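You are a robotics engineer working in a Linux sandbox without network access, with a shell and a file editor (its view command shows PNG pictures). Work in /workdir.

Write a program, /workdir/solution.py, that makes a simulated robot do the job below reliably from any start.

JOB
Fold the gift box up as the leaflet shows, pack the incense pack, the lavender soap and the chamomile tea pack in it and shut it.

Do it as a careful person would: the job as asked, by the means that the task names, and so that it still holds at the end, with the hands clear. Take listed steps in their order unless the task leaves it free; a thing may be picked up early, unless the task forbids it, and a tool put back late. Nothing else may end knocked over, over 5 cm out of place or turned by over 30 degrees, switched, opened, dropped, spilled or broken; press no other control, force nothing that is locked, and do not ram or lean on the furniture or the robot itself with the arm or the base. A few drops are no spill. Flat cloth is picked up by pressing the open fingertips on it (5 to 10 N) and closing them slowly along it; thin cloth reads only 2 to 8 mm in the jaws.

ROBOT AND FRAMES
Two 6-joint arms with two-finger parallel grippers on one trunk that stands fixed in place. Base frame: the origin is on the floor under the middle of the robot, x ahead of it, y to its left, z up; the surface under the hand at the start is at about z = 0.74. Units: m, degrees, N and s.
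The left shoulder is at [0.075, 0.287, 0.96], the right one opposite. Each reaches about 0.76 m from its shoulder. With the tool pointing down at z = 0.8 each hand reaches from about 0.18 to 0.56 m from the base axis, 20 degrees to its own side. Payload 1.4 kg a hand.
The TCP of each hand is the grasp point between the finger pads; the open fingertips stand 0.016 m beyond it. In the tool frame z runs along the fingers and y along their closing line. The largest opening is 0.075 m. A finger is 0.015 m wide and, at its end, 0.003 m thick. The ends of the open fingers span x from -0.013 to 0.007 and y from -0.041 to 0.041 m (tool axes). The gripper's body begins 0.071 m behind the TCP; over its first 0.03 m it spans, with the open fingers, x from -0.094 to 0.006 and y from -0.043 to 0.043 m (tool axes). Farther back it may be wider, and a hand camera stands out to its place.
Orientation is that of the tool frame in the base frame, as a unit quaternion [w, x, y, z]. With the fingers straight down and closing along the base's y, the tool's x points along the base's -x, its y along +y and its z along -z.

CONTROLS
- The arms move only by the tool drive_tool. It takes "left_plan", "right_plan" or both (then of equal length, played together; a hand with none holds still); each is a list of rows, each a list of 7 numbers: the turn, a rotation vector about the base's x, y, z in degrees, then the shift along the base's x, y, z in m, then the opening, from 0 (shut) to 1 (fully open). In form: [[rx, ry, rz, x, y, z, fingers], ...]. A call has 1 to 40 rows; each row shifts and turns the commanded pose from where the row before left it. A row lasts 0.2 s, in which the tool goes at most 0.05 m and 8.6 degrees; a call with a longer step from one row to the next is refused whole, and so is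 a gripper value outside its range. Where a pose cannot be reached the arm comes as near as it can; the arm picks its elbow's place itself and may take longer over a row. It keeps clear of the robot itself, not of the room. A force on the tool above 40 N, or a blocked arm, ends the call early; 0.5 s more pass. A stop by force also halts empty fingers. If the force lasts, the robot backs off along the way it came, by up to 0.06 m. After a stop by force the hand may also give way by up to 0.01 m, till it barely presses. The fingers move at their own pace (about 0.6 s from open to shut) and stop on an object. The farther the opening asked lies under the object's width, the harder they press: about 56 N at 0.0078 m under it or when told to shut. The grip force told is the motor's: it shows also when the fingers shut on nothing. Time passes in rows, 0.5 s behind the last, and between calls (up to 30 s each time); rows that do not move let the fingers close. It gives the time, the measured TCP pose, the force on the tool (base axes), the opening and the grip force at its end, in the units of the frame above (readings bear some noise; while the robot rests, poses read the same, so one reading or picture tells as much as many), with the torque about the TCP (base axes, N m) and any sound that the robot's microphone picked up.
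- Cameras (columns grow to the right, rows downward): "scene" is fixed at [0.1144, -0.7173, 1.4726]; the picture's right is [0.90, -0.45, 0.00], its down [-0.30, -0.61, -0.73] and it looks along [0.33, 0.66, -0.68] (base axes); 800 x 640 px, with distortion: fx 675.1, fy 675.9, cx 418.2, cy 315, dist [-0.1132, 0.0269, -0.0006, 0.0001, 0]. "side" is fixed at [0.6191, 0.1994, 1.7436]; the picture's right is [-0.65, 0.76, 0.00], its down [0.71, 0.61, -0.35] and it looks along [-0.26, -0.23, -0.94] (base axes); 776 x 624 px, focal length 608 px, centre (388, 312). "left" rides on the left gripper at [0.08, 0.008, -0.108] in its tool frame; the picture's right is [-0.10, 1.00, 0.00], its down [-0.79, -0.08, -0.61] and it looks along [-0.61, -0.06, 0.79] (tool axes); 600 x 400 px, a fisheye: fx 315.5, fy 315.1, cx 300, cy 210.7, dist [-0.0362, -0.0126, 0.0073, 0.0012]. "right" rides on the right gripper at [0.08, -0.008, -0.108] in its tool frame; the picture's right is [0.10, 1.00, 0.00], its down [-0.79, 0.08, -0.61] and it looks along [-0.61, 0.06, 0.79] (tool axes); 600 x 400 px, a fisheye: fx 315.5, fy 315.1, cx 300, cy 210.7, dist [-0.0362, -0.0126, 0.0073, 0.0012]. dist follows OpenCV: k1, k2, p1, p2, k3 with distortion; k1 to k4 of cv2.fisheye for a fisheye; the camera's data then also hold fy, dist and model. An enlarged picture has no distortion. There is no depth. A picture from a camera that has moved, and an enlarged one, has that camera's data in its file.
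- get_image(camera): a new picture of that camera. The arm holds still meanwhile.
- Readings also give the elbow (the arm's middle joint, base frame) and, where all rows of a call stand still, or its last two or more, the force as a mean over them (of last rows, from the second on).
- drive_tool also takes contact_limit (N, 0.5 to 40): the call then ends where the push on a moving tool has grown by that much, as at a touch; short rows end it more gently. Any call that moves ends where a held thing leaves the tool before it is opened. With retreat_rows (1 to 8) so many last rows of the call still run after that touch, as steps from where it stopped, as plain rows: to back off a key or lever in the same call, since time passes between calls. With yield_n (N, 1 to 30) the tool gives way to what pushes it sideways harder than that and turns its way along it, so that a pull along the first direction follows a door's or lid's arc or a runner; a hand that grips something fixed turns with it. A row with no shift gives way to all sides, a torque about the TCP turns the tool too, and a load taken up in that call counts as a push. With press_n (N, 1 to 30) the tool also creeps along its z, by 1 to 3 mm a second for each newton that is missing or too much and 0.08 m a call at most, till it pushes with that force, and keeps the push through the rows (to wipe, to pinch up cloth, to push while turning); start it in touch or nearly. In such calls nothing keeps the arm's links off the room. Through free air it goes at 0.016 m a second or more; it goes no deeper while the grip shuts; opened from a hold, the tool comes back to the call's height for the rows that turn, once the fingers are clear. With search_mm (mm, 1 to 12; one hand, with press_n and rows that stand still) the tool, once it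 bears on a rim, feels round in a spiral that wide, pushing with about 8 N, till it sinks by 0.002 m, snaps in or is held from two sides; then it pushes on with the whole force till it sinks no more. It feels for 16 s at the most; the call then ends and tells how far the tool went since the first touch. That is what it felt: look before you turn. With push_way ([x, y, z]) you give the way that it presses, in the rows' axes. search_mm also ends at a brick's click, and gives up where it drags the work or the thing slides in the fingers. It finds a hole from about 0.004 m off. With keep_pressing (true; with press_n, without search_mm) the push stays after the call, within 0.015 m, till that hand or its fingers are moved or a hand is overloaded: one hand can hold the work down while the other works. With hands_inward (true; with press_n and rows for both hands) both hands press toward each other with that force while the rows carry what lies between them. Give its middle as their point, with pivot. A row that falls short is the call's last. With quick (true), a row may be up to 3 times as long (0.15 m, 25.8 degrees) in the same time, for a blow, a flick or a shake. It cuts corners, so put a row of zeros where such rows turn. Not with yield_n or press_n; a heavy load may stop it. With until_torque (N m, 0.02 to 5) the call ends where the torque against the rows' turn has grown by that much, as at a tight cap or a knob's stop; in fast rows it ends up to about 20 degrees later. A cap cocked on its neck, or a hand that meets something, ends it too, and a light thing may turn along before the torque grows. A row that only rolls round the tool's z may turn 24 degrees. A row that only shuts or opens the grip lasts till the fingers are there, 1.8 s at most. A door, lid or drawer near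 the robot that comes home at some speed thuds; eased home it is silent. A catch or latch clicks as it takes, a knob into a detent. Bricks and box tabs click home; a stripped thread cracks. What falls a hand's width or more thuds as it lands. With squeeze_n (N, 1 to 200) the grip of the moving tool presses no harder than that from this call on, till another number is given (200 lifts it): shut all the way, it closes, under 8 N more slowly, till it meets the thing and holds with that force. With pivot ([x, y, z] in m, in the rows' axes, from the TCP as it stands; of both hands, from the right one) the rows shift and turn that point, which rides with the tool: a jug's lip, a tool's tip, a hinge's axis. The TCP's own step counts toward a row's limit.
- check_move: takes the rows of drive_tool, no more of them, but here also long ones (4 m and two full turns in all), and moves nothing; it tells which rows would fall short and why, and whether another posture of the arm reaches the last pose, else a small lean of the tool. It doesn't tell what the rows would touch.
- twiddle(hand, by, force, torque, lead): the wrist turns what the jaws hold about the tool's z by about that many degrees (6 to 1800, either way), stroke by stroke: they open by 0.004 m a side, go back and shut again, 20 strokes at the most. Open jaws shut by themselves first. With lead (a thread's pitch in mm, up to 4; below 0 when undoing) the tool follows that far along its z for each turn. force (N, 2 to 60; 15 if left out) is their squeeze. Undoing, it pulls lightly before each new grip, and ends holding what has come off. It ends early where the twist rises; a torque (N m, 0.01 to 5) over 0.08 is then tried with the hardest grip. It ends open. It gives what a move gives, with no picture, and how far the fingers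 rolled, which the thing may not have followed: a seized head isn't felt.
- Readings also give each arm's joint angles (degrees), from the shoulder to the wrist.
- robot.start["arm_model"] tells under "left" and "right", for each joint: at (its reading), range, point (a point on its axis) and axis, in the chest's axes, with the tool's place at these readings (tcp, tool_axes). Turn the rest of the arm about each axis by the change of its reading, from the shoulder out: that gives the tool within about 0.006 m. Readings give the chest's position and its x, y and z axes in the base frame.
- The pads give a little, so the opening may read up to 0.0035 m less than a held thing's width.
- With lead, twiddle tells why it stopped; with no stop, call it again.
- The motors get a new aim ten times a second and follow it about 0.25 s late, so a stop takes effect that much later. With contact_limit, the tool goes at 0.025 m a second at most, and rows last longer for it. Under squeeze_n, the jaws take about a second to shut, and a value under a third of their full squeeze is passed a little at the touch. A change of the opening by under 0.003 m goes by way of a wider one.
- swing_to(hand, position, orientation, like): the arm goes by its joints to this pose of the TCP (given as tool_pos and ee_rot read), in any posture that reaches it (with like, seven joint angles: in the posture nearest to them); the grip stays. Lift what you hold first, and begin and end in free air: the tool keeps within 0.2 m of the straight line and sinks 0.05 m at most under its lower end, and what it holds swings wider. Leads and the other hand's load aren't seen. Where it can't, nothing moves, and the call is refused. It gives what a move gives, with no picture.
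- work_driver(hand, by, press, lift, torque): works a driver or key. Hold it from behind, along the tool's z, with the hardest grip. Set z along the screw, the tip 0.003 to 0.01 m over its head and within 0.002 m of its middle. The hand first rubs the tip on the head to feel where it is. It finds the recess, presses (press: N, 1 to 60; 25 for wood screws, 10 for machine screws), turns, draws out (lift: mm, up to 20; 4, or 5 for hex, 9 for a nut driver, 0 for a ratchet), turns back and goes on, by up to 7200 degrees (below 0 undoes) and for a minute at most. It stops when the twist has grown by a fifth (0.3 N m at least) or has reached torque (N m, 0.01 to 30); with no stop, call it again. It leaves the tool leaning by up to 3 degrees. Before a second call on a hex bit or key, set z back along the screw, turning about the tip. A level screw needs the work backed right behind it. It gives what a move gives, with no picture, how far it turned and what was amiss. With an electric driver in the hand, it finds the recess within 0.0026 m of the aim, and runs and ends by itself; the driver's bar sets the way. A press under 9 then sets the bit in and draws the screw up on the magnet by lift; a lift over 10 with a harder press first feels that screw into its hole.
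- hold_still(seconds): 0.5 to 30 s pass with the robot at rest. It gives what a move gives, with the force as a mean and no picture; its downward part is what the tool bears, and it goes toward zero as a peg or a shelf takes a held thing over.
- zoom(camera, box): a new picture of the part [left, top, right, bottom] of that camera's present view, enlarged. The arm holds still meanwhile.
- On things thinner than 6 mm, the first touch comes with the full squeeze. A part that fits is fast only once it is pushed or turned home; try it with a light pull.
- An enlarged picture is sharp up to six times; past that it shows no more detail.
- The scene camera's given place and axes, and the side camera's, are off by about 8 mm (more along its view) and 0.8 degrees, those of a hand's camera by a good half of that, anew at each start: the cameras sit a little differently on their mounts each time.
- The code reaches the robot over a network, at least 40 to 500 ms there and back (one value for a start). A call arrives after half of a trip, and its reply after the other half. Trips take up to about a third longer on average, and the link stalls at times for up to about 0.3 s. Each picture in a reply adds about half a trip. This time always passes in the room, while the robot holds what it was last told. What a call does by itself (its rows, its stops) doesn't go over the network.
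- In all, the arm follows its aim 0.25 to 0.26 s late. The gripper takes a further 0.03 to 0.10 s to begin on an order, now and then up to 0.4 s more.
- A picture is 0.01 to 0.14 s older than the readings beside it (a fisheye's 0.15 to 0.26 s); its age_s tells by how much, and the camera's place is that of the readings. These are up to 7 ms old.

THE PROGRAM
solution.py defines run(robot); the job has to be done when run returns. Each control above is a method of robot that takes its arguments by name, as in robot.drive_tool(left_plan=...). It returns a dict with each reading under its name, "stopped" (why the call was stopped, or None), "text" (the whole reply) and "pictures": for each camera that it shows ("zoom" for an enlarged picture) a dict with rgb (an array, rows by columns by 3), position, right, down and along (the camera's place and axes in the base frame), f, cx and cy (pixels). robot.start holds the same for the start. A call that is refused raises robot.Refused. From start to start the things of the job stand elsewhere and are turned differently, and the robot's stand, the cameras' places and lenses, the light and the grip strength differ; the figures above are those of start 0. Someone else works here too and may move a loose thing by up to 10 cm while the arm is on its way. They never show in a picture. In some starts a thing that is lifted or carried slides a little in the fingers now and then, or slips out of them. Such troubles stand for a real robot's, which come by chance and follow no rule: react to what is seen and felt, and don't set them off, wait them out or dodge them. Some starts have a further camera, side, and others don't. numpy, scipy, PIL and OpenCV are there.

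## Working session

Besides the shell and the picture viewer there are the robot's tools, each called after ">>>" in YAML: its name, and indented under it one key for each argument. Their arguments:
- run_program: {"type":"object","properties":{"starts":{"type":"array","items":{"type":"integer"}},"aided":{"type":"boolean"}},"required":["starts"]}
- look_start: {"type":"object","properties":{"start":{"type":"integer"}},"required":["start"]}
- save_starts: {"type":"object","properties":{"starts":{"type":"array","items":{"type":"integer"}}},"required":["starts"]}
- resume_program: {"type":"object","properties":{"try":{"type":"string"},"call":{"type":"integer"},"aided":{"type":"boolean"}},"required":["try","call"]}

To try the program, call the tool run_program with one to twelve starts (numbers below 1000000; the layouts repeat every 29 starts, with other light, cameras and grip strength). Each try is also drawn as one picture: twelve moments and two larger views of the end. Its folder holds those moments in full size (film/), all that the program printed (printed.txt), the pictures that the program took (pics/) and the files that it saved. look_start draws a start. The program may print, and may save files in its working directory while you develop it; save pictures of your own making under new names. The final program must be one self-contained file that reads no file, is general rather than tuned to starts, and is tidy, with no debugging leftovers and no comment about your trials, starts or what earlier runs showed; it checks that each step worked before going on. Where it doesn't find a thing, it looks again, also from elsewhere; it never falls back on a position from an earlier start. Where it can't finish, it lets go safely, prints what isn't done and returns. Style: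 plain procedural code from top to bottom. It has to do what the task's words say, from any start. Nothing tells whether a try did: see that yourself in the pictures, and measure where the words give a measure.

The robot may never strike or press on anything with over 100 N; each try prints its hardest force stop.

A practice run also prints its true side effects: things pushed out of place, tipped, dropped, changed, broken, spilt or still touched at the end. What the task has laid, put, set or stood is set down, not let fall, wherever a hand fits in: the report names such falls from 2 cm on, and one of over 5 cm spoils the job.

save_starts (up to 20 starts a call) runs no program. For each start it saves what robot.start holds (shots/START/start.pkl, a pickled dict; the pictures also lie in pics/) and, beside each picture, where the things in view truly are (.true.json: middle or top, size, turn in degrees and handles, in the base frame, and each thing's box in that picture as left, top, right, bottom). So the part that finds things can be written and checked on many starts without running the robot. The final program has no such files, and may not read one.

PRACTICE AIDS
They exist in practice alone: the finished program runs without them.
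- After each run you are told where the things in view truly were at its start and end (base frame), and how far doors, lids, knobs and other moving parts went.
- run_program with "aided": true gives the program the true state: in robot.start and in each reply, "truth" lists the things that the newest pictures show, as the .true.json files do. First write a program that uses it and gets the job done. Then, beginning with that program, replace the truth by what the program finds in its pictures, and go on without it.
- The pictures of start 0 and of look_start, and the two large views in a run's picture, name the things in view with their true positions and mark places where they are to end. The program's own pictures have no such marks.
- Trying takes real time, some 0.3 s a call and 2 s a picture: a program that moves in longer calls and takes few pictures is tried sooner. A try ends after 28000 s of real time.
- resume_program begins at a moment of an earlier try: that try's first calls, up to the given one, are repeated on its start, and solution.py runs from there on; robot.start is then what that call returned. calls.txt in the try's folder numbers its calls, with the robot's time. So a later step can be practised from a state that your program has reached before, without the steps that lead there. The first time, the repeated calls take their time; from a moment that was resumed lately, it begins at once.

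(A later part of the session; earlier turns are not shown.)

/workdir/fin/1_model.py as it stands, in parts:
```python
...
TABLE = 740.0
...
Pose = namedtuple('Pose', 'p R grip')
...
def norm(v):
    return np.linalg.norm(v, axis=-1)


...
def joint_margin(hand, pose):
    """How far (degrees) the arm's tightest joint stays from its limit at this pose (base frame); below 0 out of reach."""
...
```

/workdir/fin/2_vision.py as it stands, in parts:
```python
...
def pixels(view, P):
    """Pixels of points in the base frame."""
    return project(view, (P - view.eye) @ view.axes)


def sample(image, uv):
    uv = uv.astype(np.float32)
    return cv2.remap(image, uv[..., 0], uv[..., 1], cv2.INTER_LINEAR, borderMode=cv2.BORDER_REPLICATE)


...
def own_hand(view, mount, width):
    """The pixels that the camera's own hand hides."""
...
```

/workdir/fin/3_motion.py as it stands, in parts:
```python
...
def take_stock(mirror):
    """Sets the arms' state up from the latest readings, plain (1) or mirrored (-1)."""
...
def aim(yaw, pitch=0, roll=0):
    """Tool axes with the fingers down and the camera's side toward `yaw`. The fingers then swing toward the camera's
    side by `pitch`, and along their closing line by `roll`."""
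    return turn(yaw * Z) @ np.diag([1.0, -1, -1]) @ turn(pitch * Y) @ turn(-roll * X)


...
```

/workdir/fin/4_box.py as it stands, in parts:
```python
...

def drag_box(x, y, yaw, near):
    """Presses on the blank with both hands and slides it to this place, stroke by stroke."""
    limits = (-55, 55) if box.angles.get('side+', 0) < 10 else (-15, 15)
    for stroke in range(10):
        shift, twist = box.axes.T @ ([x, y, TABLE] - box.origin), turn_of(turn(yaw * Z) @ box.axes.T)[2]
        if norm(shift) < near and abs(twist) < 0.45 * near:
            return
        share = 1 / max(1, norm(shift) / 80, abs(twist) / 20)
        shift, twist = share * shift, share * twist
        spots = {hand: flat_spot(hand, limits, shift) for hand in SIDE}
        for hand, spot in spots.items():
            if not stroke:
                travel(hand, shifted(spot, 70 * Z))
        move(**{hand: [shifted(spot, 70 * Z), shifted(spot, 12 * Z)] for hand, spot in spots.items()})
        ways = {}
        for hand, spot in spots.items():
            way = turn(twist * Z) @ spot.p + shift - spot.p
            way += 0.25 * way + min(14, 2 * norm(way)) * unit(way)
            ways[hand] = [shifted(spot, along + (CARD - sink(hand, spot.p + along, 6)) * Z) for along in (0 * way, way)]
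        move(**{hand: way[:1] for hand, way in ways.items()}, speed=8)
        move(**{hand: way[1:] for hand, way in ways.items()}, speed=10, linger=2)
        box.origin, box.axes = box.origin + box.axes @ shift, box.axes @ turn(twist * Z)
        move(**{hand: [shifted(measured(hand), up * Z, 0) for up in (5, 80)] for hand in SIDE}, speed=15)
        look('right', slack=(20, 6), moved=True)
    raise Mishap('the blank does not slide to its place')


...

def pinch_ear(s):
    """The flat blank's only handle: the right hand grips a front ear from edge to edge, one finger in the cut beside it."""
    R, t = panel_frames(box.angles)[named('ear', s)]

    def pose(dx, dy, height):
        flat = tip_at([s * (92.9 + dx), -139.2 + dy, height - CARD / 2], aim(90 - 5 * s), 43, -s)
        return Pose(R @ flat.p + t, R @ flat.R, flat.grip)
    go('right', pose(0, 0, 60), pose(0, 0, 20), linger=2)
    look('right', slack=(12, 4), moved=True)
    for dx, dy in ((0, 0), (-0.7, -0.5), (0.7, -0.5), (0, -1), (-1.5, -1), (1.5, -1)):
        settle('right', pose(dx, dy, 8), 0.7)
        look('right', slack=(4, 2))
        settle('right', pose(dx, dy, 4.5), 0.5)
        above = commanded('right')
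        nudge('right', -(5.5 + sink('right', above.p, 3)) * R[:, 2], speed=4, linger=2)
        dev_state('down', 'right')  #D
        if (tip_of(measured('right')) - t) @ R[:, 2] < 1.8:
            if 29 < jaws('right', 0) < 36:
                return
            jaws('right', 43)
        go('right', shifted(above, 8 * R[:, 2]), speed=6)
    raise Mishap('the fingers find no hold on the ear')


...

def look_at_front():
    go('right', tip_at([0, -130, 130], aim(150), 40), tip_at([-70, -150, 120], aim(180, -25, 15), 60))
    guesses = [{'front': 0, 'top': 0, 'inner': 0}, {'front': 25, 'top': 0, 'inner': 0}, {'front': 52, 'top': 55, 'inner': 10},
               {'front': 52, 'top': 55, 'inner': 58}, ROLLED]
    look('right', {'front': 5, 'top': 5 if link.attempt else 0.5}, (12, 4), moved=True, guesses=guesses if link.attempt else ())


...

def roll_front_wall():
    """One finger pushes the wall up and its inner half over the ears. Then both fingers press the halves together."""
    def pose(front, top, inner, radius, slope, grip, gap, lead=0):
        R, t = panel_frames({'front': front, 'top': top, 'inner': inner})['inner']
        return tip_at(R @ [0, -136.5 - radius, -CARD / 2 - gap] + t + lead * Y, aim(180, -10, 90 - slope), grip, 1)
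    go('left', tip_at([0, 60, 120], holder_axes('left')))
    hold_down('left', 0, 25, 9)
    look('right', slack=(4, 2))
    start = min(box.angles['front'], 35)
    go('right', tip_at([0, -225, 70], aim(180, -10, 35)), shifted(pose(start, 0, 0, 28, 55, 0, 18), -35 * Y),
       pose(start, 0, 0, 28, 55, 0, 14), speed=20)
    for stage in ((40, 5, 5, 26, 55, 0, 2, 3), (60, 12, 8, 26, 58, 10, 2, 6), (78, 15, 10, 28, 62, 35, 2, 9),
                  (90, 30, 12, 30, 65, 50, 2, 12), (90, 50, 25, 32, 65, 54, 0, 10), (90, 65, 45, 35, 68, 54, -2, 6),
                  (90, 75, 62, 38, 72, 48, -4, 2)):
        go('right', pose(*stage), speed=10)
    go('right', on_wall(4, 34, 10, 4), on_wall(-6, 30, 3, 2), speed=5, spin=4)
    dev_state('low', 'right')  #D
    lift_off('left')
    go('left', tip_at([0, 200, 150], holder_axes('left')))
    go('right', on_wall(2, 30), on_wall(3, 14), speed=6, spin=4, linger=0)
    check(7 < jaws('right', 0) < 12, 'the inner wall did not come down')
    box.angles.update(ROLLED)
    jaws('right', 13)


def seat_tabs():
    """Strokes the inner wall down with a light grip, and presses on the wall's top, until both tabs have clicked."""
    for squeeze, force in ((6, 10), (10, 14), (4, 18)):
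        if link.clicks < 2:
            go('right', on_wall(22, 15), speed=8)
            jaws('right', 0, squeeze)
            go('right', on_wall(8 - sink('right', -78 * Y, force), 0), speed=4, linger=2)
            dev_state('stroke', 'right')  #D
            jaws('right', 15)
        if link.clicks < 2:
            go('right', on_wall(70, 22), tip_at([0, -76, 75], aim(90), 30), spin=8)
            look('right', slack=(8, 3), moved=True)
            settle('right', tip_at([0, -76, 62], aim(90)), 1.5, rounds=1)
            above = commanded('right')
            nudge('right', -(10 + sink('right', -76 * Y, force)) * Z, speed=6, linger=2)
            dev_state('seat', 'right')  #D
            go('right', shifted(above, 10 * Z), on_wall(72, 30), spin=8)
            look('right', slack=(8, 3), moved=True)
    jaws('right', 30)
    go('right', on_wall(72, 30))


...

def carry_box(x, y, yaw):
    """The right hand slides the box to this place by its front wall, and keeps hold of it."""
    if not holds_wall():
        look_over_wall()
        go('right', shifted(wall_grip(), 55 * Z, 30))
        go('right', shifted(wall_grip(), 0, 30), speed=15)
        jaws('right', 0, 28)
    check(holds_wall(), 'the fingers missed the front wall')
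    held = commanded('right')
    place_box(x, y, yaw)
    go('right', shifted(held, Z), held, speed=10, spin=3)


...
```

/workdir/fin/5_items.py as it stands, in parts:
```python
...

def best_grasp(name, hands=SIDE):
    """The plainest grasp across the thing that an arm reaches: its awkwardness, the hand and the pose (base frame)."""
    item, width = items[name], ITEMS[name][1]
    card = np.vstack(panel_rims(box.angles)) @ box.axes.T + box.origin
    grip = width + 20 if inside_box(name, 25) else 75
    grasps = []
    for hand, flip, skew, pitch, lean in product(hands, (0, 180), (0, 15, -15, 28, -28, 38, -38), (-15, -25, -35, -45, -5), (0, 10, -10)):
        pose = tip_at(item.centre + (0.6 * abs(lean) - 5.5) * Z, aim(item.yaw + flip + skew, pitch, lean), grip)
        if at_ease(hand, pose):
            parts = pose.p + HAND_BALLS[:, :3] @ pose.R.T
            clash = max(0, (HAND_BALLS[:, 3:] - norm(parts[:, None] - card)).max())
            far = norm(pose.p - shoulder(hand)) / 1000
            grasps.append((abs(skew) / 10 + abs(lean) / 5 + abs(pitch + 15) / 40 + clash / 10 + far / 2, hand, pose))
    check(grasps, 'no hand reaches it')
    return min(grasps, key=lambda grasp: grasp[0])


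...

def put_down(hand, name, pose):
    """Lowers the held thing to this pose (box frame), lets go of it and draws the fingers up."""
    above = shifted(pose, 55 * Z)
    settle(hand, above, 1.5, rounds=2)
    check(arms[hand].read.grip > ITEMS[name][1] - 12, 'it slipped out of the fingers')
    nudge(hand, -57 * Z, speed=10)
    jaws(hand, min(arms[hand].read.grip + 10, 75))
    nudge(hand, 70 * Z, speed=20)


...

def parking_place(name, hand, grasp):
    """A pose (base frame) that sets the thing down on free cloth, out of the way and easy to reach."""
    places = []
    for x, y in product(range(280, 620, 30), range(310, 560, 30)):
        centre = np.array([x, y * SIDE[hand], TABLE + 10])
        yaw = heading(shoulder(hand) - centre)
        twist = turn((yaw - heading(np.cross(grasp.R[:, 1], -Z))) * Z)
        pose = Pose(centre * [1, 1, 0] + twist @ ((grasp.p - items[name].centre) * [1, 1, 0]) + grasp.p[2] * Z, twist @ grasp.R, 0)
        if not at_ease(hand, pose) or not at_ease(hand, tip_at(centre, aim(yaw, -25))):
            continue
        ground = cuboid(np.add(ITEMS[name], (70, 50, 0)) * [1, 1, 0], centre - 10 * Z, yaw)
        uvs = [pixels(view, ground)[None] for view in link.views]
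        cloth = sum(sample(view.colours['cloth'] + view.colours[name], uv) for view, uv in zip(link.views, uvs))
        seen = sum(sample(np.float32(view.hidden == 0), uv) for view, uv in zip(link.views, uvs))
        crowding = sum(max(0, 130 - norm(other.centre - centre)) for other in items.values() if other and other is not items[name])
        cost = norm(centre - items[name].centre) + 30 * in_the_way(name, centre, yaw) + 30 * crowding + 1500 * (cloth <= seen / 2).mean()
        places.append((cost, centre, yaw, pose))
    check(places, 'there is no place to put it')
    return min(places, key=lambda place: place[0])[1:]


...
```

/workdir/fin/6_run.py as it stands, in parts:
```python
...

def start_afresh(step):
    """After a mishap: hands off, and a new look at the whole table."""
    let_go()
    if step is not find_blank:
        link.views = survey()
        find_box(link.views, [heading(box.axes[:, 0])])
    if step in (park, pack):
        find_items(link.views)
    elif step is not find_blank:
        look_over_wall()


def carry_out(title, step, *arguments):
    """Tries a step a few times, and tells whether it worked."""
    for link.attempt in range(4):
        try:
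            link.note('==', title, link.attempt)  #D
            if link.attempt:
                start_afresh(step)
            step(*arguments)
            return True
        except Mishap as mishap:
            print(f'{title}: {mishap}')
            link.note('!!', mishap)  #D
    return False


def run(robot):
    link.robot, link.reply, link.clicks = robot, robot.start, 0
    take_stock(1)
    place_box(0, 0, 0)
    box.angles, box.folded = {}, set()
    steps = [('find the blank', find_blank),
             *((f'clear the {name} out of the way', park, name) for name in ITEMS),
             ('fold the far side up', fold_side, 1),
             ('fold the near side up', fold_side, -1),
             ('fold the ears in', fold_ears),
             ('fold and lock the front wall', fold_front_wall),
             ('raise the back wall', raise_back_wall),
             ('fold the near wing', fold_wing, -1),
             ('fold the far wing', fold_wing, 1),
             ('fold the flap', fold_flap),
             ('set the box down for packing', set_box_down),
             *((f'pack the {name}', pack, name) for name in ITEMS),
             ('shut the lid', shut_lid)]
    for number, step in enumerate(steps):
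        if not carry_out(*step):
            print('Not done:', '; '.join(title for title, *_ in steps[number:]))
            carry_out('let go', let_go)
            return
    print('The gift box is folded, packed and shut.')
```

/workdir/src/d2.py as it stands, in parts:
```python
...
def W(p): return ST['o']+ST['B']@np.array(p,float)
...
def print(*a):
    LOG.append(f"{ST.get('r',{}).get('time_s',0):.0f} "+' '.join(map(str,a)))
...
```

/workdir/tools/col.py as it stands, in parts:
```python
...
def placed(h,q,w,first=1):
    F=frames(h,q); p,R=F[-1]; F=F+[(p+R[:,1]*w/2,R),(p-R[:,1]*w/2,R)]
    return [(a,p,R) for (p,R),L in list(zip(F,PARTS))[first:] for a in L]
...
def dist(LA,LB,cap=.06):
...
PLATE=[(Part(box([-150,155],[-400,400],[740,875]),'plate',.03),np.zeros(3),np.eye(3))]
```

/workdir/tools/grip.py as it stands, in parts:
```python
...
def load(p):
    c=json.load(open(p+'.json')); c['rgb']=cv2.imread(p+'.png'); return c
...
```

```bash
cd /workdir; ls tools w v | head -120; ls runs | tail -12
```

```text
run 043: pusher on sides too soft (30 mm lag at 6 N; reached 124; near side missed) -> use pinch-rotate for big creases. Ear push with holder OK (128->74). Drag converges slowly (slips 40%, lag 15 mm). tools/refit.py 043 "[-3]". tools/opt2.py = search helpers using steps.py.
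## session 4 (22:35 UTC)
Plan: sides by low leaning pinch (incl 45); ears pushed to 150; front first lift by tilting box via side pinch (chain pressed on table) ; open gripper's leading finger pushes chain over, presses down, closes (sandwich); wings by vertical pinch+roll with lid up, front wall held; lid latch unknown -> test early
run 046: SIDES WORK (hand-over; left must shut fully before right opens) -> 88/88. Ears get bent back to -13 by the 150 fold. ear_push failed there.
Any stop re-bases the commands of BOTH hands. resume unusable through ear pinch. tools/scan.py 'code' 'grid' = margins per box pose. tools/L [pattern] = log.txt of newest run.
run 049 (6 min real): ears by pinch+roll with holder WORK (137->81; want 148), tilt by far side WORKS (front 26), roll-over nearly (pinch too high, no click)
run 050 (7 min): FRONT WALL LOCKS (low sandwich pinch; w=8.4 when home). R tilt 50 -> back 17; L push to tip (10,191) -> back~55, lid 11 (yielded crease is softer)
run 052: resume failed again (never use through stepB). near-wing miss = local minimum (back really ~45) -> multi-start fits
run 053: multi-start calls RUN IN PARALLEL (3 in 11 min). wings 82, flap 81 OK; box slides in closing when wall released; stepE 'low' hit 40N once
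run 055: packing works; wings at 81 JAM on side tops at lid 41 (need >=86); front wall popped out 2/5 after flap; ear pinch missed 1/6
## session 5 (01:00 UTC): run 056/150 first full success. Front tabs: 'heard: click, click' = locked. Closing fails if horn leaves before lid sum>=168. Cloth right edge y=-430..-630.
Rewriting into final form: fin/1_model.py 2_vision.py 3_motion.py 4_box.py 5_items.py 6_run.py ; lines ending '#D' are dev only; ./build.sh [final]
fin/*.py written (untested) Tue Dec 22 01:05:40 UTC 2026
tools:
L
T
col.py
dry.py
geo.py
grip.py
lay.py
mont.py
off.py
opt.py
opt2.py
reach.py
rect17.py
refit.py
scan.py
top.py
v.sh

v:
a.jpg
a.png
b.jpg
rect.png

w:
cal.py
col.py
ep.py
f1.py
f2.py
fl.py
items.py
lay2.py
ms.py
ortho.py
r2.py
r3.py
r4.py
r5.py
r6.py
r7.py
r8.py
r9.py
s1.py
s2.py
s3.py
t1.py
t2.py
wg.py
055_start121
055_start150
055_start179
055_start208
055_start63
055_start92
056_start121
056_start150
056_start179
056_start208
056_start63
056_start92
```

```bash
cd /workdir && cat tools/dry.py; cat tools/col.py; cat tools/off.py; cat w/items.py
```

```text
import sys,pickle,json,glob,io,contextlib
sys.path.insert(0,'/workdir/tools')
from col import *
s=int(sys.argv[1]); d=pickle.load(open(f'/workdir/shots/{s}/start.pkl','rb'))
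d['truth']=json.load(open(f'/workdir/shots/{s}/pics/000_scene.true.json'))['things']
if len(sys.argv)>2:
    b=d['truth'][0]; b['centre']=[float(sys.argv[2]),float(sys.argv[3]),.741]; b['yaw']=float(sys.argv[4])
out=sys.stdout
class Fake:
    class Refused(Exception): pass
    start=d; n=0
    def __init__(s):
        s.P={h:[np.array(d[h+'_tool_pos']),Rot.from_quat(np.array(d[h+'_ee_rot'])[[1,2,3,0]]).as_matrix(),1.] for h in SG}
    def reply(s):
        r=dict(d); r['text']='time_s'; r['stopped']=None
        for h,(p,R,g) in s.P.items():
            r[h+'_tool_pos']=list(p); r[h+'_ee_rot']=list(Rot.from_matrix(R).as_quat()[[3,0,1,2]]); r[h+'_grip_width']=g*.075
        return r
    def drive_tool(s,**kw):
        s.n+=1; n=len(kw.get('left_plan',kw.get('right_plan'))); wa=(1,);wp=(1,);wj=(999,);wt=(1,)
        for i in range(n):
            A={}
            for h in SG:
                P=s.P[h]
                if h+'_plan' in kw:
                    r=kw[h+'_plan'][i]; P[0]=P[0]+r[3:6]; P[1]=Rot.from_rotvec(np.radians(r[:3])).as_matrix()@P[1]; P[2]=r[6]
                p=P[0].copy(); low=min((p+P[1]@[x,y*P[2],.016])[2] for x in(.0065,-.0055) for y in(.0375,-.0375)); p[2]+=max(0,.74-low)
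                q,m=aik(h,p,P[1]); wj=min(wj,(round(m),h,i,q.round().tolist())); A[h]=placed(h,q,P[2]*.075,2)
                wp=min(wp,dist(A[h],PLATE)+(h,i))
                wt=min(wt,min(((a.V@R.T+p)[:,2].min()-.74,a.name,h,i) for a,p,R in A[h] if a.name[0]!='f' or a.name[-1] in'23'))
            wa=min(wa,dist(A['left'],A['right'])+(i,))
        msg=''
        if wj[0]<5: msg+=f' joints {wj}'
        if wa[0]<.018: msg+=f' arms {wa[0]*1000:.0f} {wa[1:]}'
        if wp[0]<.012: msg+=f' plate {wp[0]*1000:.0f} {wp[1:]}'
        if wt[0]<.006: msg+=f' table {wt[0]*1000:.0f} {wt[1:]}'
        if msg: print('call',s.n,'after',buf.getvalue().strip().split('\n')[-1][:8],msg,file=out)
        return s.reply()
    def __getattr__(s,k):
        def f(**kw):
            s.n+=1; return s.reply()
        return f
ns={}; exec(open('/workdir/solution.py').read(),ns); buf=io.StringIO()
ns['see']=lambda *a,**k: None; ns['cheat']=lambda: None; ns['print']=print; ns['calib']=lambda h: None; ns['DRY']=True; ns['look']=lambda *a,**k: None
with contextlib.redirect_stdout(buf): ns['init'](Fake()); ns['main']()
print('dry ok',buf.getvalue()[-6:])
import numpy as np,sys
sys.path.insert(0,'/workdir/tools')
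from geo import *
class Part:
    def __init__(s,P,name,step=.012):
        H=ConvexHull(P); eq=np.unique(H.equations.round(5),axis=0); s.eq=eq; s.name=name; s.V=P[H.vertices]
        E=set()
        for i,t in enumerate(H.simplices):
            for k in range(3):
                if np.abs(H.equations[i]-H.equations[H.neighbors[i,k]]).max()>1e-4: E.add(tuple(sorted((t[(k+1)%3],t[(k+2)%3]))))
        pts=[s.V]
        for a,b in E:
            n=int(np.linalg.norm(P[a]-P[b])/step)
            if n: pts.append(P[a]+np.arange(1,n+1)[:,None]/(n+1)*(P[b]-P[a]))
        s.P=np.vstack(pts); s.c=s.V.mean(0); s.r=np.linalg.norm(s.V-s.c,axis=1).max()
LN=['','up','fore','wr','roll','hand','f+','f-']
PARTS=[[Part(P,f'{LN[i]}{j}') for j,P in enumerate(L)] for i,L in enumerate(LINK+[finger(1,0),finger(-1,0)])]
def placed(h,q,w,first=1):
    F=frames(h,q); p,R=F[-1]; F=F+[(p+R[:,1]*w/2,R),(p-R[:,1]*w/2,R)]
    return [(a,p,R) for (p,R),L in list(zip(F,PARTS))[first:] for a in L]
def pd(A,B):
    def one(A,B):
        a,p,R=A;b,q,S=B
        P=(a.P@R.T+p-q)@S
        return (P@b.eq[:,:3].T+b.eq[:,3]).max(1).min()
    return min(one(A,B),one(B,A))
def dist(LA,LB,cap=.06):
    best=(cap,'','')
    ca=np.array([p+R@a.c for a,p,R in LA]);cb=np.array([p+R@a.c for a,p,R in LB])
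    lb=np.linalg.norm(ca[:,None]-cb[None],axis=2)-np.array([a.r for a,_,_ in LA])[:,None]-np.array([a.r for a,_,_ in LB])[None]
    for k in np.argsort(lb.ravel()):
        a,b=divmod(k,len(LB))
        if lb[a,b]>best[0]: break
        d=pd(LA[a],LB[b])
        if d<best[0]: best=(d,LA[a][0].name,LB[b][0].name)
    return best
PLATE=[(Part(box([-150,155],[-400,400],[740,875]),'plate',.03),np.zeros(3),np.eye(3))]
# offline helpers: load model+vision, make views from saved pictures
import pickle,json,glob,time,sys
exec(open('/workdir/fin/1_model.py').read()); exec(open('/workdir/fin/2_vision.py').read())
link.note=lambda *a:None
np.set_printoptions(precision=1,suppress=True,linewidth=200)
def mkview(cam,p,R,mount,width,cast=None):
    rgb=cv2.GaussianBlur(cam['rgb'].astype(np.float32),(0,0),.7)
    c=colour_cast(rgb) if cast is None else cast
    v=SimpleNamespace(rgb=(rgb*np.exp([-c[0],0,-c[1]])).astype(np.float32),dist=cam['dist'],focal=np.array([cam['f'],cam['fy']]),centre=np.array([cam['cx'],cam['cy']]),eye=p+R@mount[0],axes=R@mount[1],tool=p)
    v.hidden=own_hand(v,mount,width); v.colours=sort_colours(v); v.evidence=card_evidence(v); return v
def startview(st,h):
    cam=st['pictures'][h]; w,x,y,z=st[h+'_ee_rot']; R=Rotation.from_quat([x,y,z,w]).as_matrix(); p=np.array(st[h+'_tool_pos'])*1000
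    A=Rotation.from_matrix(np.array([cam['right'],cam['down'],cam['along']]).T).as_matrix()
    return mkview(cam,p,R,(R.T@(np.array(cam['position'])*1000-p),R.T@A),75)
import json,numpy as np,pickle
for s in range(20):
    T={}
    import glob
    for f in glob.glob(f'shots/{s}/pics/*.true.json')+glob.glob(f'shots/{s+29}/pics/*.true.json'):
        for t in json.load(open(f))['things']: T.setdefault(t['name'],t)
    b=T['gift box']; o=f"{s:2d} box {b['centre'][0]*1000:.0f},{b['centre'][1]*1000:.0f},{b['yaw']:.0f} "
    for n in('incense pack','lavender soap','chamomile tea pack'):
        t=T.get(n)
        if not t: o+=' ?'; continue
        p=np.array(t['centre'][:2])*1000; d=p-[60,300*np.sign(p[1]+(1 if n[0]!='i' else -1)*100)]; az=np.degrees(np.arctan2(d[1],d[0]))
        o+=f" | {p[0]:.0f},{p[1]:.0f} y{t['yaw']:.0f} r{np.linalg.norm(d):.0f} rel{(t['yaw']-az+90)%180-90:.0f}"
    o+=' cams '+''.join(k[:2] for k in pickle.load(open(f'shots/{s}/start.pkl','rb'))['pictures'] if k=='side')
    print(o,[n for n in T if not n.startswith('gift') and n not in('incense pack','lavender soap','chamomile tea pack')][:3] if s<0 else '')
print({n:T[n] for n in('incense pack','lavender soap','chamomile tea pack')})
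```

```bash
cd /workdir && cat tools/geo.py | head -60; cat src/arm.py; cat shots/0/pics/000_scene.true.json | head -c 1800
```

```text
import numpy as np,cv2,sys
sys.path.insert(0,'/workdir/src')
from arm import *
from scipy.spatial import ConvexHull
def box(x,y,z): return np.array([[a,b,c] for a in x for b in y for c in z],float)/1000
def cyl(axis,c,r,l,n=12):
    t=np.arange(n)*2*np.pi/n; o=[i for i in range(3) if i!=axis]; P=[]
    for e in l:
        Q=np.zeros((n,3)); Q[:,axis]=e; Q[:,o[0]]=c[0]+r*np.cos(t); Q[:,o[1]]=c[1]+r*np.sin(t); P.append(Q)
    return np.vstack(P)/1000
LINK=[[],
 [box([-30,30],[-35,35],[0,230]),cyl(1,(0,0),35,(-40,40))],
 [cyl(1,(0,0),38,(-45,45)),np.vstack([box([-25,25],[-45,45],[0]),box([10,60],[-45,45],[30,88])]),box([40,245],[-32,32],[35,85]),cyl(1,(245,60),30,(-32,32))],
 [cyl(1,(0,0),30,(-40,40)),box([20,45],[-30,30],[-74,0]),cyl(0,(0,-74),30,(35,92))],
 [cyl(2,(0,0),29,(-36,25))],
 [cyl(2,(-44,0),28,(-135,-88)),box([-94,6],[-43,43],[-90,-68]),box([-20,72],[-12,12],[-130,-118]),box([66,96],[-22,22],[-136,-106])]]
def finger(s,w):
    y=lambda t: [s*w*500,s*(w*500+t)]
    A=np.vstack([box([6.5,-5.5],y(2.4),[16]),box([6.5,-34],y(6.5),[-11])])
    B=np.vstack([box([6.5,-34],y(6.5),[-11]),box([6.5,-58],y(15),[-33])])
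    C=np.vstack([box([6.5,-58],y(15),[-33]),box([6.5,-98],y(22),[-45]),box([6.5,-98],y(24),[-62])])
    Dd=box([6.5,-47],y(24),[-62,-76])
    return [A,B,C,Dd]
def arm_parts(h,q,w):
    F=frames(h,q); out=[]
    for i,((p,R),L) in enumerate(zip(F,LINK)):
        for P in L+(finger(1,w)+finger(-1,w) if i==5 else []): out.append((i,p+P@R.T))
    return out
def proj(c,P):
    d=P-c['position']; x=d@c['right'];y=d@c['down'];z=d@c['along']
    if c.get('model')=='fisheye':
        r=np.hypot(x,y)+1e-9; t=np.arctan2(r,z); k=c['dist']; td=t*(1+k[0]*t**2+k[1]*t**4+k[2]*t**6+k[3]*t**8)
        return np.stack([c['f']*td*x/r+c['cx'],c['fy']*td*y/r+c['cy']],-1)
    z=np.maximum(z,1e-3);x=x/z;y=y/z
    if c.get('model')=='radial':
        k1,k2,p1,p2,k3=c['dist']; r2=np.minimum(x*x+y*y,1.2); k=1+k1*r2+k2*r2*r2+k3*r2**3
        x,y=x*k+2*p1*x*y+p2*(r2+2*x*x),y*k+p1*(r2+2*y*y)+2*p2*x*y
    return np.stack([c['f']*x+c['cx'],c.get('fy',c['f'])*y+c['cy']],-1)
import numpy as np
from scipy.spatial.transform import Rotation as Rot
def Rz(a): c,s=np.cos(a),np.sin(a); return np.array([[c,-s,0],[s,c,0],[0,0,1.]])
def Ry(a): c,s=np.cos(a),np.sin(a); return np.array([[c,0,s],[0,1.,0],[-s,0,c]])
def Rx(a): c,s=np.cos(a),np.sin(a); return np.array([[1.,0,0],[0,c,-s],[0,s,c]])
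SG={'left':1,'right':-1}
LO=np.array([-148,-88,2,-88,2,-118.]);HI=np.array([173,118,175,88,178,118.])
DOWN=np.diag([-1.,1,-1])
def frames(h,q):
    """link frames (origin,R); at q=[0,0,90,90,90,0] all R=I (tool: DOWN)"""
    s=SG[h]; a=np.radians(np.array(q)-[0,0,90,90,90,0])
    R1=Rz(-s*a[0]); p1=np.array([.06,.3*s,.96])
    R2=R1@Ry(a[1]); p2=p1+R1@[.02,0,0]
    R3=R2@Ry(a[2]); p3=p2+R2@[0,0,.264]
    R4=R3@Ry(a[3]); p4=p3+R3@[.245,0,.06]
    R5=R4@Rx(s*a[4]); p5=p4+R4@[0,0,-.074]
    R6=R5@Rz(s*a[5]); p6=p5+R6@[-.044,0,-.1663]
    return [(p1,R1),(p2,R2),(p3,R3),(p4,R4),(p5,R5),(p6,R6@DOWN)]
def aik(h,p,R):
    s=SG[h]; w=p-R@np.array([.044,0,.1663])
    d=w-[.06,.3*s,.96]; a0=np.arctan2(d[1],d[0]); R1=Rz(a0)
    z=R1.T@R[:,2]
    pit=np.arctan2(-z[0],-z[2]); a4=np.arcsin(np.clip(z[1],-1,1))
    e=R1.T@d-[.02,0,0]-Ry(pit)@[0,0,-.074]
    l1,l2=.264,np.hypot(.245,.06); r=np.hypot(e[0],e[2])
    c=(r*r-l1*l1-l2*l2)/(2*l1*l2); out=max(0,r-(l1+l2))
    b=np.arccos(np.clip(c,-1,1))
    a1=np.arctan2(e[0],e[2])-np.arctan2(l2*np.sin(b),l1+l2*np.cos(b))
    a2=b-np.arctan2(.245,.06)
    a3=pit-a1-a2
    M=(R1@Ry(pit)@Rx(a4)).T@R@DOWN
    a5=np.arctan2(M[1,0],M[0,0])
    q=np.degrees([-s*a0,a1,a2,a3,s*a4,s*a5])+[0,0,90,90,90,0]
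    marg=min((q-LO).min(),(HI-q).min(),np.degrees(b)-12)
    return q,marg-out*1000
{"time_s": 0.0, "things": [{"name": "gift box", "centre": [0.364, -0.056, 0.741], "size": [0.183, 0.163, 0.003], "yaw": 33.0, "tilt": 0, "foot_top_z": [0.74, 0.743], "box": [289, 300, 447, 414]}, {"name": "incense pack", "centre": [0.469, -0.406, 0.75], "size": [0.13, 0.03, 0.02], "yaw": 24.0, "tilt": 0, "foot_top_z": [0.74, 0.76], "box": [523, 458, 602, 552]}, {"name": "gift box inside", "top": [0.363, -0.055, 0.743], "size": [0.156, 0.126], "yaw": 33.0}, {"name": "lavender soap", "centre": [0.507, 0.303, 0.75], "size": [0.075, 0.046, 0.02], "yaw": 108.0, "tilt": 0, "foot_top_z": [0.74, 0.76]}, {"name": "chamomile tea pack", "centre": [0.577, 0.122, 0.75], "size": [0.08, 0.05, 0.021], "yaw": -52.0, "tilt": 0, "foot_top_z": [0.74, 0.761], "box": [418, 226, 467, 261]}, {"name": "gift box left side", "centre": [0.267, -0.119, 0.741], "moves": "turns", "axis": [-0.54, 0.84, 0.0], "pivot": [0.287, -0.106, 0.741], "now": 0.0, "shut_open": [90.0, 0.0], "box": [270, 369, 380, 437]}, {"name": "gift box left front ear", "centre": [0.325, -0.209, 0.741], "handles": [[0.346, -0.223, 0.741]], "moves": "turns", "axis": [-0.84, -0.54, 0.0], "pivot": [0.309, -0.185, 0.741], "now": -0.0, "shut_open": [90.0, 0.0], "box": [362, 414, 416, 450]}, {"name": "gift box front wall", "centre": [0.421, -0.145, 0.741], "moves": "turns", "axis": [-0.84, -0.54, 0.0], "pivot": [0.408, -0.125, 0.741], "now": -0.0, "shut_open": [90.0, 0.0], "box": [382, 332, 476, 429]}, {"name": "gift box left back ear", "centre": [0.21, -0.03, 0.741], "handles": [[0.207, -0.008, 0.741]], "moves": "turns", "axis": [0.84, 0.54, 0.0], "pivot": [0.224, -0.053, 0.741], "now": 0.0, "shut_open": [90.0, 0.0], "box": [246, 356, 290, 390]}, {"name":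 "gift box wall top", "centre": [0.436, -0.168, 0.741], "moves": "turns", "axis"
```

```bash
cd /workdir && cat > tools/dry2.py <<'EOF'
# dry run of fin/ : python3 tools/dry2.py START [skip]   (skip = leave out the folding steps)
import sys,pickle,json,glob,inspect
sys.path.insert(0,'/workdir/tools')
import col
from col import np,Rot,aik,placed,dist,PLATE,SG
s=int(sys.argv[1]); d=pickle.load(open(f'/workdir/shots/{s}/start.pkl','rb')); SKIP='skip' in sys.argv; ATT='retry' in sys.argv
T={}
for f in glob.glob(f'/workdir/shots/{s}/pics/*.true.json')+glob.glob(f'/workdir/shots/{s+29}/pics/*.true.json'):
    for t in json.load(open(f))['things']: T.setdefault(t['name'],t)
ns={}; exec(''.join(l for f in sorted(glob.glob('/workdir/fin/[1-6]*.py')) for l in open(f) if not l.rstrip().endswith('#D')),ns)
link,box,arms,items,NS=ns['link'],ns['box'],ns['arms'],ns['items'],ns['SimpleNamespace']
def where(): return '/'.join(f'{f.function}:{f.lineno-OFF.get(f.function,0)}' if i<0 else f.function for i,f in enumerate(inspect.stack()[::-1]) if f.filename=='<string>' and f.function not in('run','carry_out','drive','call','move','go','<module>'))
OFF={}
def stack(): return {f.function:f.frame.f_locals for f in inspect.stack(0)}
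TRUE={n:[np.array(T[n]['centre'])*1000,T[n]['yaw']] for n in ns['ITEMS'] if n in T}
class Fake:
    class Refused(Exception): pass
    start=d; n=0; rows=0
    def __init__(s):
        s.P={h:[np.array(d[h+'_tool_pos']),Rot.from_quat(np.array(d[h+'_ee_rot'])[[1,2,3,0]]).as_matrix(),1.] for h in SG}; s.w={h:75 for h in SG}
    def reply(s):
        r=dict(d); r['text']='time_s'; r['stopped']=None
        for h,(p,R,g) in s.P.items():
            r[h+'_tool_pos']=list(p); r[h+'_ee_rot']=list(Rot.from_matrix(R).as_quat()[[3,0,1,2]]); r[h+'_grip_width']=s.w[h]/1000
        return r
    def drive_tool(s,**kw):
        s.n+=1; n=len(kw.get('left_plan',kw.get('right_plan'))); wa=(1,);wp=(1,);wj=(999,);wt=(1,); s.rows+=n+3; S=stack()
        for i in range(n):
            A={}
            for h in SG:
                P=s.P[h]
                if h+'_plan' in kw:
                    r=kw[h+'_plan'][i]; assert np.linalg.norm(r[:3])<=8.6 and np.linalg.norm(r[3:6])<=.05 and 0<=r[6]<=1,r
                    P[0]=P[0]+r[3:6]; P[1]=Rot.from_rotvec(np.radians(r[:3])).as_matrix()@P[1]
                    if r[6]>0: s.w[h]=r[6]*75
                    elif P[2]>0: s.w[h]=0 if 'jaws' not in S else 32 if 'pinch_ear' in S else ns['ITEMS'][S['pick_up']['name']][1] if 'pick_up' in S else 8.7 if S.keys()&{'roll_front_wall','seat_tabs','carry_box','shut_lid'} else 2
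                    P[2]=r[6]
                p=P[0].copy(); low=min((p+P[1]@[x,y*s.w[h]/75,.016])[2] for x in(.0065,-.0055) for y in(.0375,-.0375)); p[2]+=max(0,.74-low)
                q,m=aik(h,p,P[1]); wj=min(wj,(round(m),h,i,q.round().astype(int).tolist())); A[h]=placed(h,q,s.w[h]/1000,2)
                wp=min(wp,dist(A[h],PLATE)+(h,i))
                wt=min(wt,min(((a.V@R.T+p)[:,2].min()-.74,a.name,h,i) for a,p,R in A[h] if a.name[0]!='f' or a.name[-1] in'23'))
            wa=min(wa,dist(A['left'],A['right'])+(i,))
        msg=''
        if wj[0]<3: msg+=f' joints {wj}'
        if wa[0]<.015: msg+=f' arms {wa[0]*1000:.0f} {wa[1:]}'
        if wp[0]<.010: msg+=f' plate {wp[0]*1000:.0f} {wp[1:]}'
        if wt[0]<.005: msg+=f' table {wt[0]*1000:.0f} {wt[1:]}'
        if msg: print(' ',s.n,f'/{n}',where(),msg)
        return s.reply()
    def __getattr__(s,k):
        def f(**kw):
            s.n+=1; return s.reply()
        return f
def check(c,msg):
    if not c and (stack().keys()&{'best_grasp','parking_place'} or 'well' in msg or 'slide' in msg): print('  CHECK',where(),msg); raise ns['Mishap'](msg)
def mir(n):
    c,y=TRUE[n]; return NS(centre=c*[1,link.mirror,1],yaw=y*link.mirror,quality=1)
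def find_box(views,yaws):
    if 'find_blank' in stack():
        b=T['gift box']; ns['place_box'](b['centre'][0]*1000,b['centre'][1]*1000*link.mirror,b['yaw'] if link.mirror>0 else 180-b['yaw'])
def look(hand,free=None,*a,**k):
    S=stack()
    for n in free or {}: box.angles.setdefault(n,0)
    if 'look_at_front' in S: box.angles.setdefault('front',0)
_pd=ns['put_down']
def put_down(hand,name,pose):
    _pd(hand,name,pose); p=ns['to_base'](pose); c=ns['tip_of'](p); c[2]=750
    TRUE[name]=[c*[1,link.mirror,1],ns['heading'](np.cross(p.R[:,1],[0,0,-1]))*link.mirror]; print('  put',name[:7],hand,c.round(),round(TRUE[name][1]))
_bg=ns['best_grasp']
ns.update(check=check,find_box=find_box,look=look,picture=lambda h:NS(colours={k:np.ones((2,2),np.float32) for k in ns['COLOURS']},hidden=np.zeros((2,2))),pixels=lambda v,P:np.zeros((len(P),2)),
  spot_item=lambda v,n,give=0:mir(n),calibrate_mount=lambda v,m,w:m,put_down=put_down)
_co=ns['carry_out']
def carry_out(title,step,*a):
    if SKIP and step.__name__ not in('find_blank','park','pack','fold_side','set_box_down') or SKIP and a==(-1,): return True
    if SKIP and step.__name__=='fold_side': ns['drag_box'](345,-100,14,10); ns['let_go'](); box.angles={**{k+s:88 for k in('side','ear','rear','wing') for s in'+-'},**ns['ROLLED'],'back':23,'lid':16,'flap':73}; ns['place_box'](372,-30,0); return True
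    if SKIP and step.__name__=='set_box_down': return True
    link.attempt=0
    try:
        if ATT and step.__name__!='find_blank': link.attempt=1; ns['start_afresh'](step)
        step(*a)
    except ns['Mishap'] as e: print('  FAILED',title,e)
    return True
ns['carry_out']=carry_out
f=Fake(); print('start',s); ns['run'](f); print('  calls',f.n,'rows',f.rows)
EOF
time python3 tools/dry2.py 5
```

```text
start 5
  1 /10 find_blank/survey  joints (-21, 'right', 3, [25, 44, 47, 109, 81, 24])
  2 /12 find_blank/survey  joints (-21, 'left', 8, [25, 44, 47, 109, 81, 24])
  3 /9 find_blank/survey  joints (-14, 'left', 0, [23, 36, 60, 102, 83, 21])
  put incense right [ 580. -370.  750.] 172
  put chamomi left [490. 370. 750.] -171
  54 /15 fold_side  table -2 ('hand1', 'left', 12)
  76 /15 fold_side  table 1 ('hand1', 'left', 12)
  put incense right [372.  16. 750.] -180
  put lavende left [408. -49. 750.] 90
  put chamomi left [336. -49. 750.] 90
The gift box is folded, packed and shut.
  calls 283 rows 3114
real	0m22.712s
user	0m22.233s
sys	0m0.221s
```

```bash
cd /workdir && python3 w/items.py | cut -c1-200 | head -20; cat > w/sv.py <<'EOF'
exec(open('/workdir/tools/off.py').read())
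exec(''.join(l for l in open('/workdir/fin/3_motion.py') if not l.rstrip().endswith('#D')))
st=pickle.load(open('/workdir/shots/0/start.pkl','rb')); link.robot=SimpleNamespace(start=st); link.reply=st; take_stock(1)
cam=st['pictures']['left']; mount=arms['left'].mount
v=SimpleNamespace(rgb=cam['rgb'],dist=cam['dist'],focal=np.array([cam['f'],cam['fy']]),centre=np.array([cam['cx'],cam['cy']]))
hid=own_hand(v,mount,0)
xs,ys=np.arange(140,700,20),np.arange(-100,601,20)
G=np.array([(x,y,745.) for x in xs for y in ys])
def cov(p,R):
    v.eye=p+R@mount[0]; v.axes=R@mount[1]; uv=pixels(v,G); ok=sample(hid,uv[None])[0]==0
    J=np.stack([pixels(v,G+X)-uv,pixels(v,G+Y)-uv],-1); return (np.linalg.svd(J)[1][:,1]*ok).reshape(len(xs),-1)
C=[]
for x,y,z,yaw,pitch,roll in product(range(280,460,30),range(110,460,40),(200,230,260),range(90,300,30),(-10,0,10,20,30),(0,)):
    P=Pose(np.array([x,y,TABLE+z]),aim(yaw,pitch,roll),0)
    if joint_margin('left',P)>7:
        c=cov(P.p,P.R); C.append(((x,y,z,yaw,pitch,roll),cv2.erode(c,np.ones((3,3)))))
print(len(C))
A=np.array([c for _,c in C]); W=np.ones(A.shape[1:]); W[:3]=.4; W[-3:]=.4; W[:,-4:]=.4
def val(c):
    c=c.copy(); c[...,:11]=np.maximum(c[...,:11],c[...,10::-1]); return (np.sqrt(np.minimum(c,.75))*W)[...,5:].sum((-1,-2))
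best=[]
for i in np.argsort(-val(A))[:400]:
    s=val(np.maximum(A,A[i])); j=s.argmax(); best.append((s[j],i,j))
for s,i,j in sorted(best)[::-1][:12]: print(round(s),C[i][0],C[j][0])
s,i,j=max(best)
for k in (i,j): print('\n'.join(''.join(str(min(9,int(c*10))) if c else '.' for c in r) for r in A[k][::2]),'\n')
EOF
python3 w/sv.py
```

```text
 0 box 364,-56,33  | 469,-406 y24 r423 rel39 | 507,303 y108 r447 rel-72 | 577,122 y-52 r547 rel-33 cams si 
 1 box 319,-168,20  | 575,-393 y175 r523 rel5 | 322,242 y-42 r268 rel-30 | 468,146 y41 r436 rel62 cams si 
 2 box 264,-24,17  | 617,-342 y22 r559 rel26 | 484,299 y-2 r424 rel-2 | 359,354 y-130 r304 rel40 cams si 
 3 box 325,-16,-16  | 434,-300 y123 r374 rel-57 | 629,373 y83 r574 rel76 | 529,240 y-53 r473 rel-46 cams si 
 4 box 412,-119,-22  | 607,-142 y90 r569 rel74 | 522,397 y76 r472 rel64 | 395,322 y87 r336 rel83 cams si 
 5 box 361,-39,6  | 547,-284 y-116 r487 rel62 | 608,240 y-173 r551 rel13 | 499,307 y-33 r439 rel-34 cams si 
 6 box 309,-69,22  | 638,-322 y168 r578 rel-10 | 229,347 y-73 r175 rel-89 | 466,374 y-74 r413 rel-84 cams si 
 7 box 430,-194,16  | 512,-454 y154 r478 rel-7 | 605,142 y-29 r567 rel-13 | 438,267 y171 r379 rel-4 cams si 
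 8 box 466,-63,0  | 674,-307 y-110 r614 rel71 | 602,245 y-53 r545 rel-47 | 407,349 y97 r350 rel89 cams si 
 9 box 417,-185,21  | 468,-439 y4 r431 rel23 | 438,322 y-64 r379 rel-67 | 597,279 y-81 r537 rel-79 cams si 
10 box 324,-172,-29  | 411,-492 y-139 r400 rel70 | 524,140 y-47 r491 rel-28 | 401,219 y104 r350 rel-63 cams si 
11 box 332,-84,17  | 399,-343 y145 r342 rel-28 | 586,15 y48 r598 rel76 | 542,390 y51 r490 rel40 cams si 
12 box 454,-124,23  | 463,-372 y-160 r409 rel30 | 352,222 y-178 r302 rel17 | 461,258 y-82 r403 rel-76 cams si 
13 box 481,-50,163  | 616,-328 y11 r557 rel14 | 322,289 y126 r262 rel-52 | 553,314 y-132 r493 rel46 cams si 
14 box 376,-25,38  | 407,-290 y-155 r347 rel23 | 623,206 y-23 r571 rel-14 | 477,365 y-57 r422 rel-66 cams si 
15 box 399,-129,33  | 585,-463 y164 r550 rel1 | 626,24 y8 r630 rel34 | 473,271 y-13 r414 rel-9 cams si 
16 box 312,-115,15  | 343,-404 y60 r302 rel80 | 504,176 y2 r461 rel18 | 381,228 y117 r329 rel-50 cams si 
17 box 437,-92,13  | 551,-360 y59 r495 rel66 | 644,256 y103 r586 rel-73 | 477,294 y168 r417 rel-11 cams si 
18 box 306,-67,-17  | 473,-315 y50 r413 rel52 | 669,239 y-59 r612 rel-53 | 517,336 y136 r458 rel-49 cams si 
19 box 299,-202,-7  | 407,-483 y-87 r392 rel-59 | 550,-18 y-85 r584 rel-52 | 399,216 y176 r349 rel10 cams si 
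2865
525 (340, 310, 230, 150, 0, 0) (370, 270, 230, 240, 10, 0)
525 (340, 230, 230, 210, 0, 0) (370, 310, 230, 120, 10, 0)
525 (310, 270, 230, 210, 0, 0) (370, 310, 230, 120, 10, 0)
525 (310, 310, 230, 150, 0, 0) (370, 270, 230, 240, 10, 0)
524 (310, 230, 260, 210, 0, 0) (370, 310, 230, 120, 10, 0)
524 (340, 350, 230, 150, 0, 0) (370, 270, 230, 240, 10, 0)
524 (370, 350, 230, 150, 0, 0) (370, 270, 230, 240, 10, 0)
524 (340, 230, 200, 210, 0, 0) (370, 310, 230, 120, 10, 0)
524 (310, 270, 260, 210, 0, 0) (370, 310, 230, 120, 10, 0)
524 (340, 270, 200, 210, 0, 0) (370, 310, 230, 120, 10, 0)
524 (310, 310, 260, 150, 0, 0) (370, 270, 230, 240, 10, 0)
524 (310, 270, 200, 210, 0, 0) (370, 310, 230, 120, 10, 0)
3333334444555566....................
3333334444555666....................
333334444555666777..................
33333444555666777888................
33333444555566777888888.............
33333444455566677778888888..........
3333334444555666677778888887776.....
333333344445555....77777777766665555
22333333444........66666666666555544
2223333............55666666555554444
..................555555555554444444
..................444444444444444333
..................444444444443333333
..................333333333333333333 

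...................66665555444443333
...................66666555544444333
..................777766665555444433
.................8887777666555444433
................88888877766655544444
..............88888888777666555444..
............788888888777766655544...
..........6777888887................
........5666777777777...............
......5555666667776666..............
...44444555556666666655.............
333334444455555555555555............
333333344444444555444444............
2233333333444444444444443........... 
```

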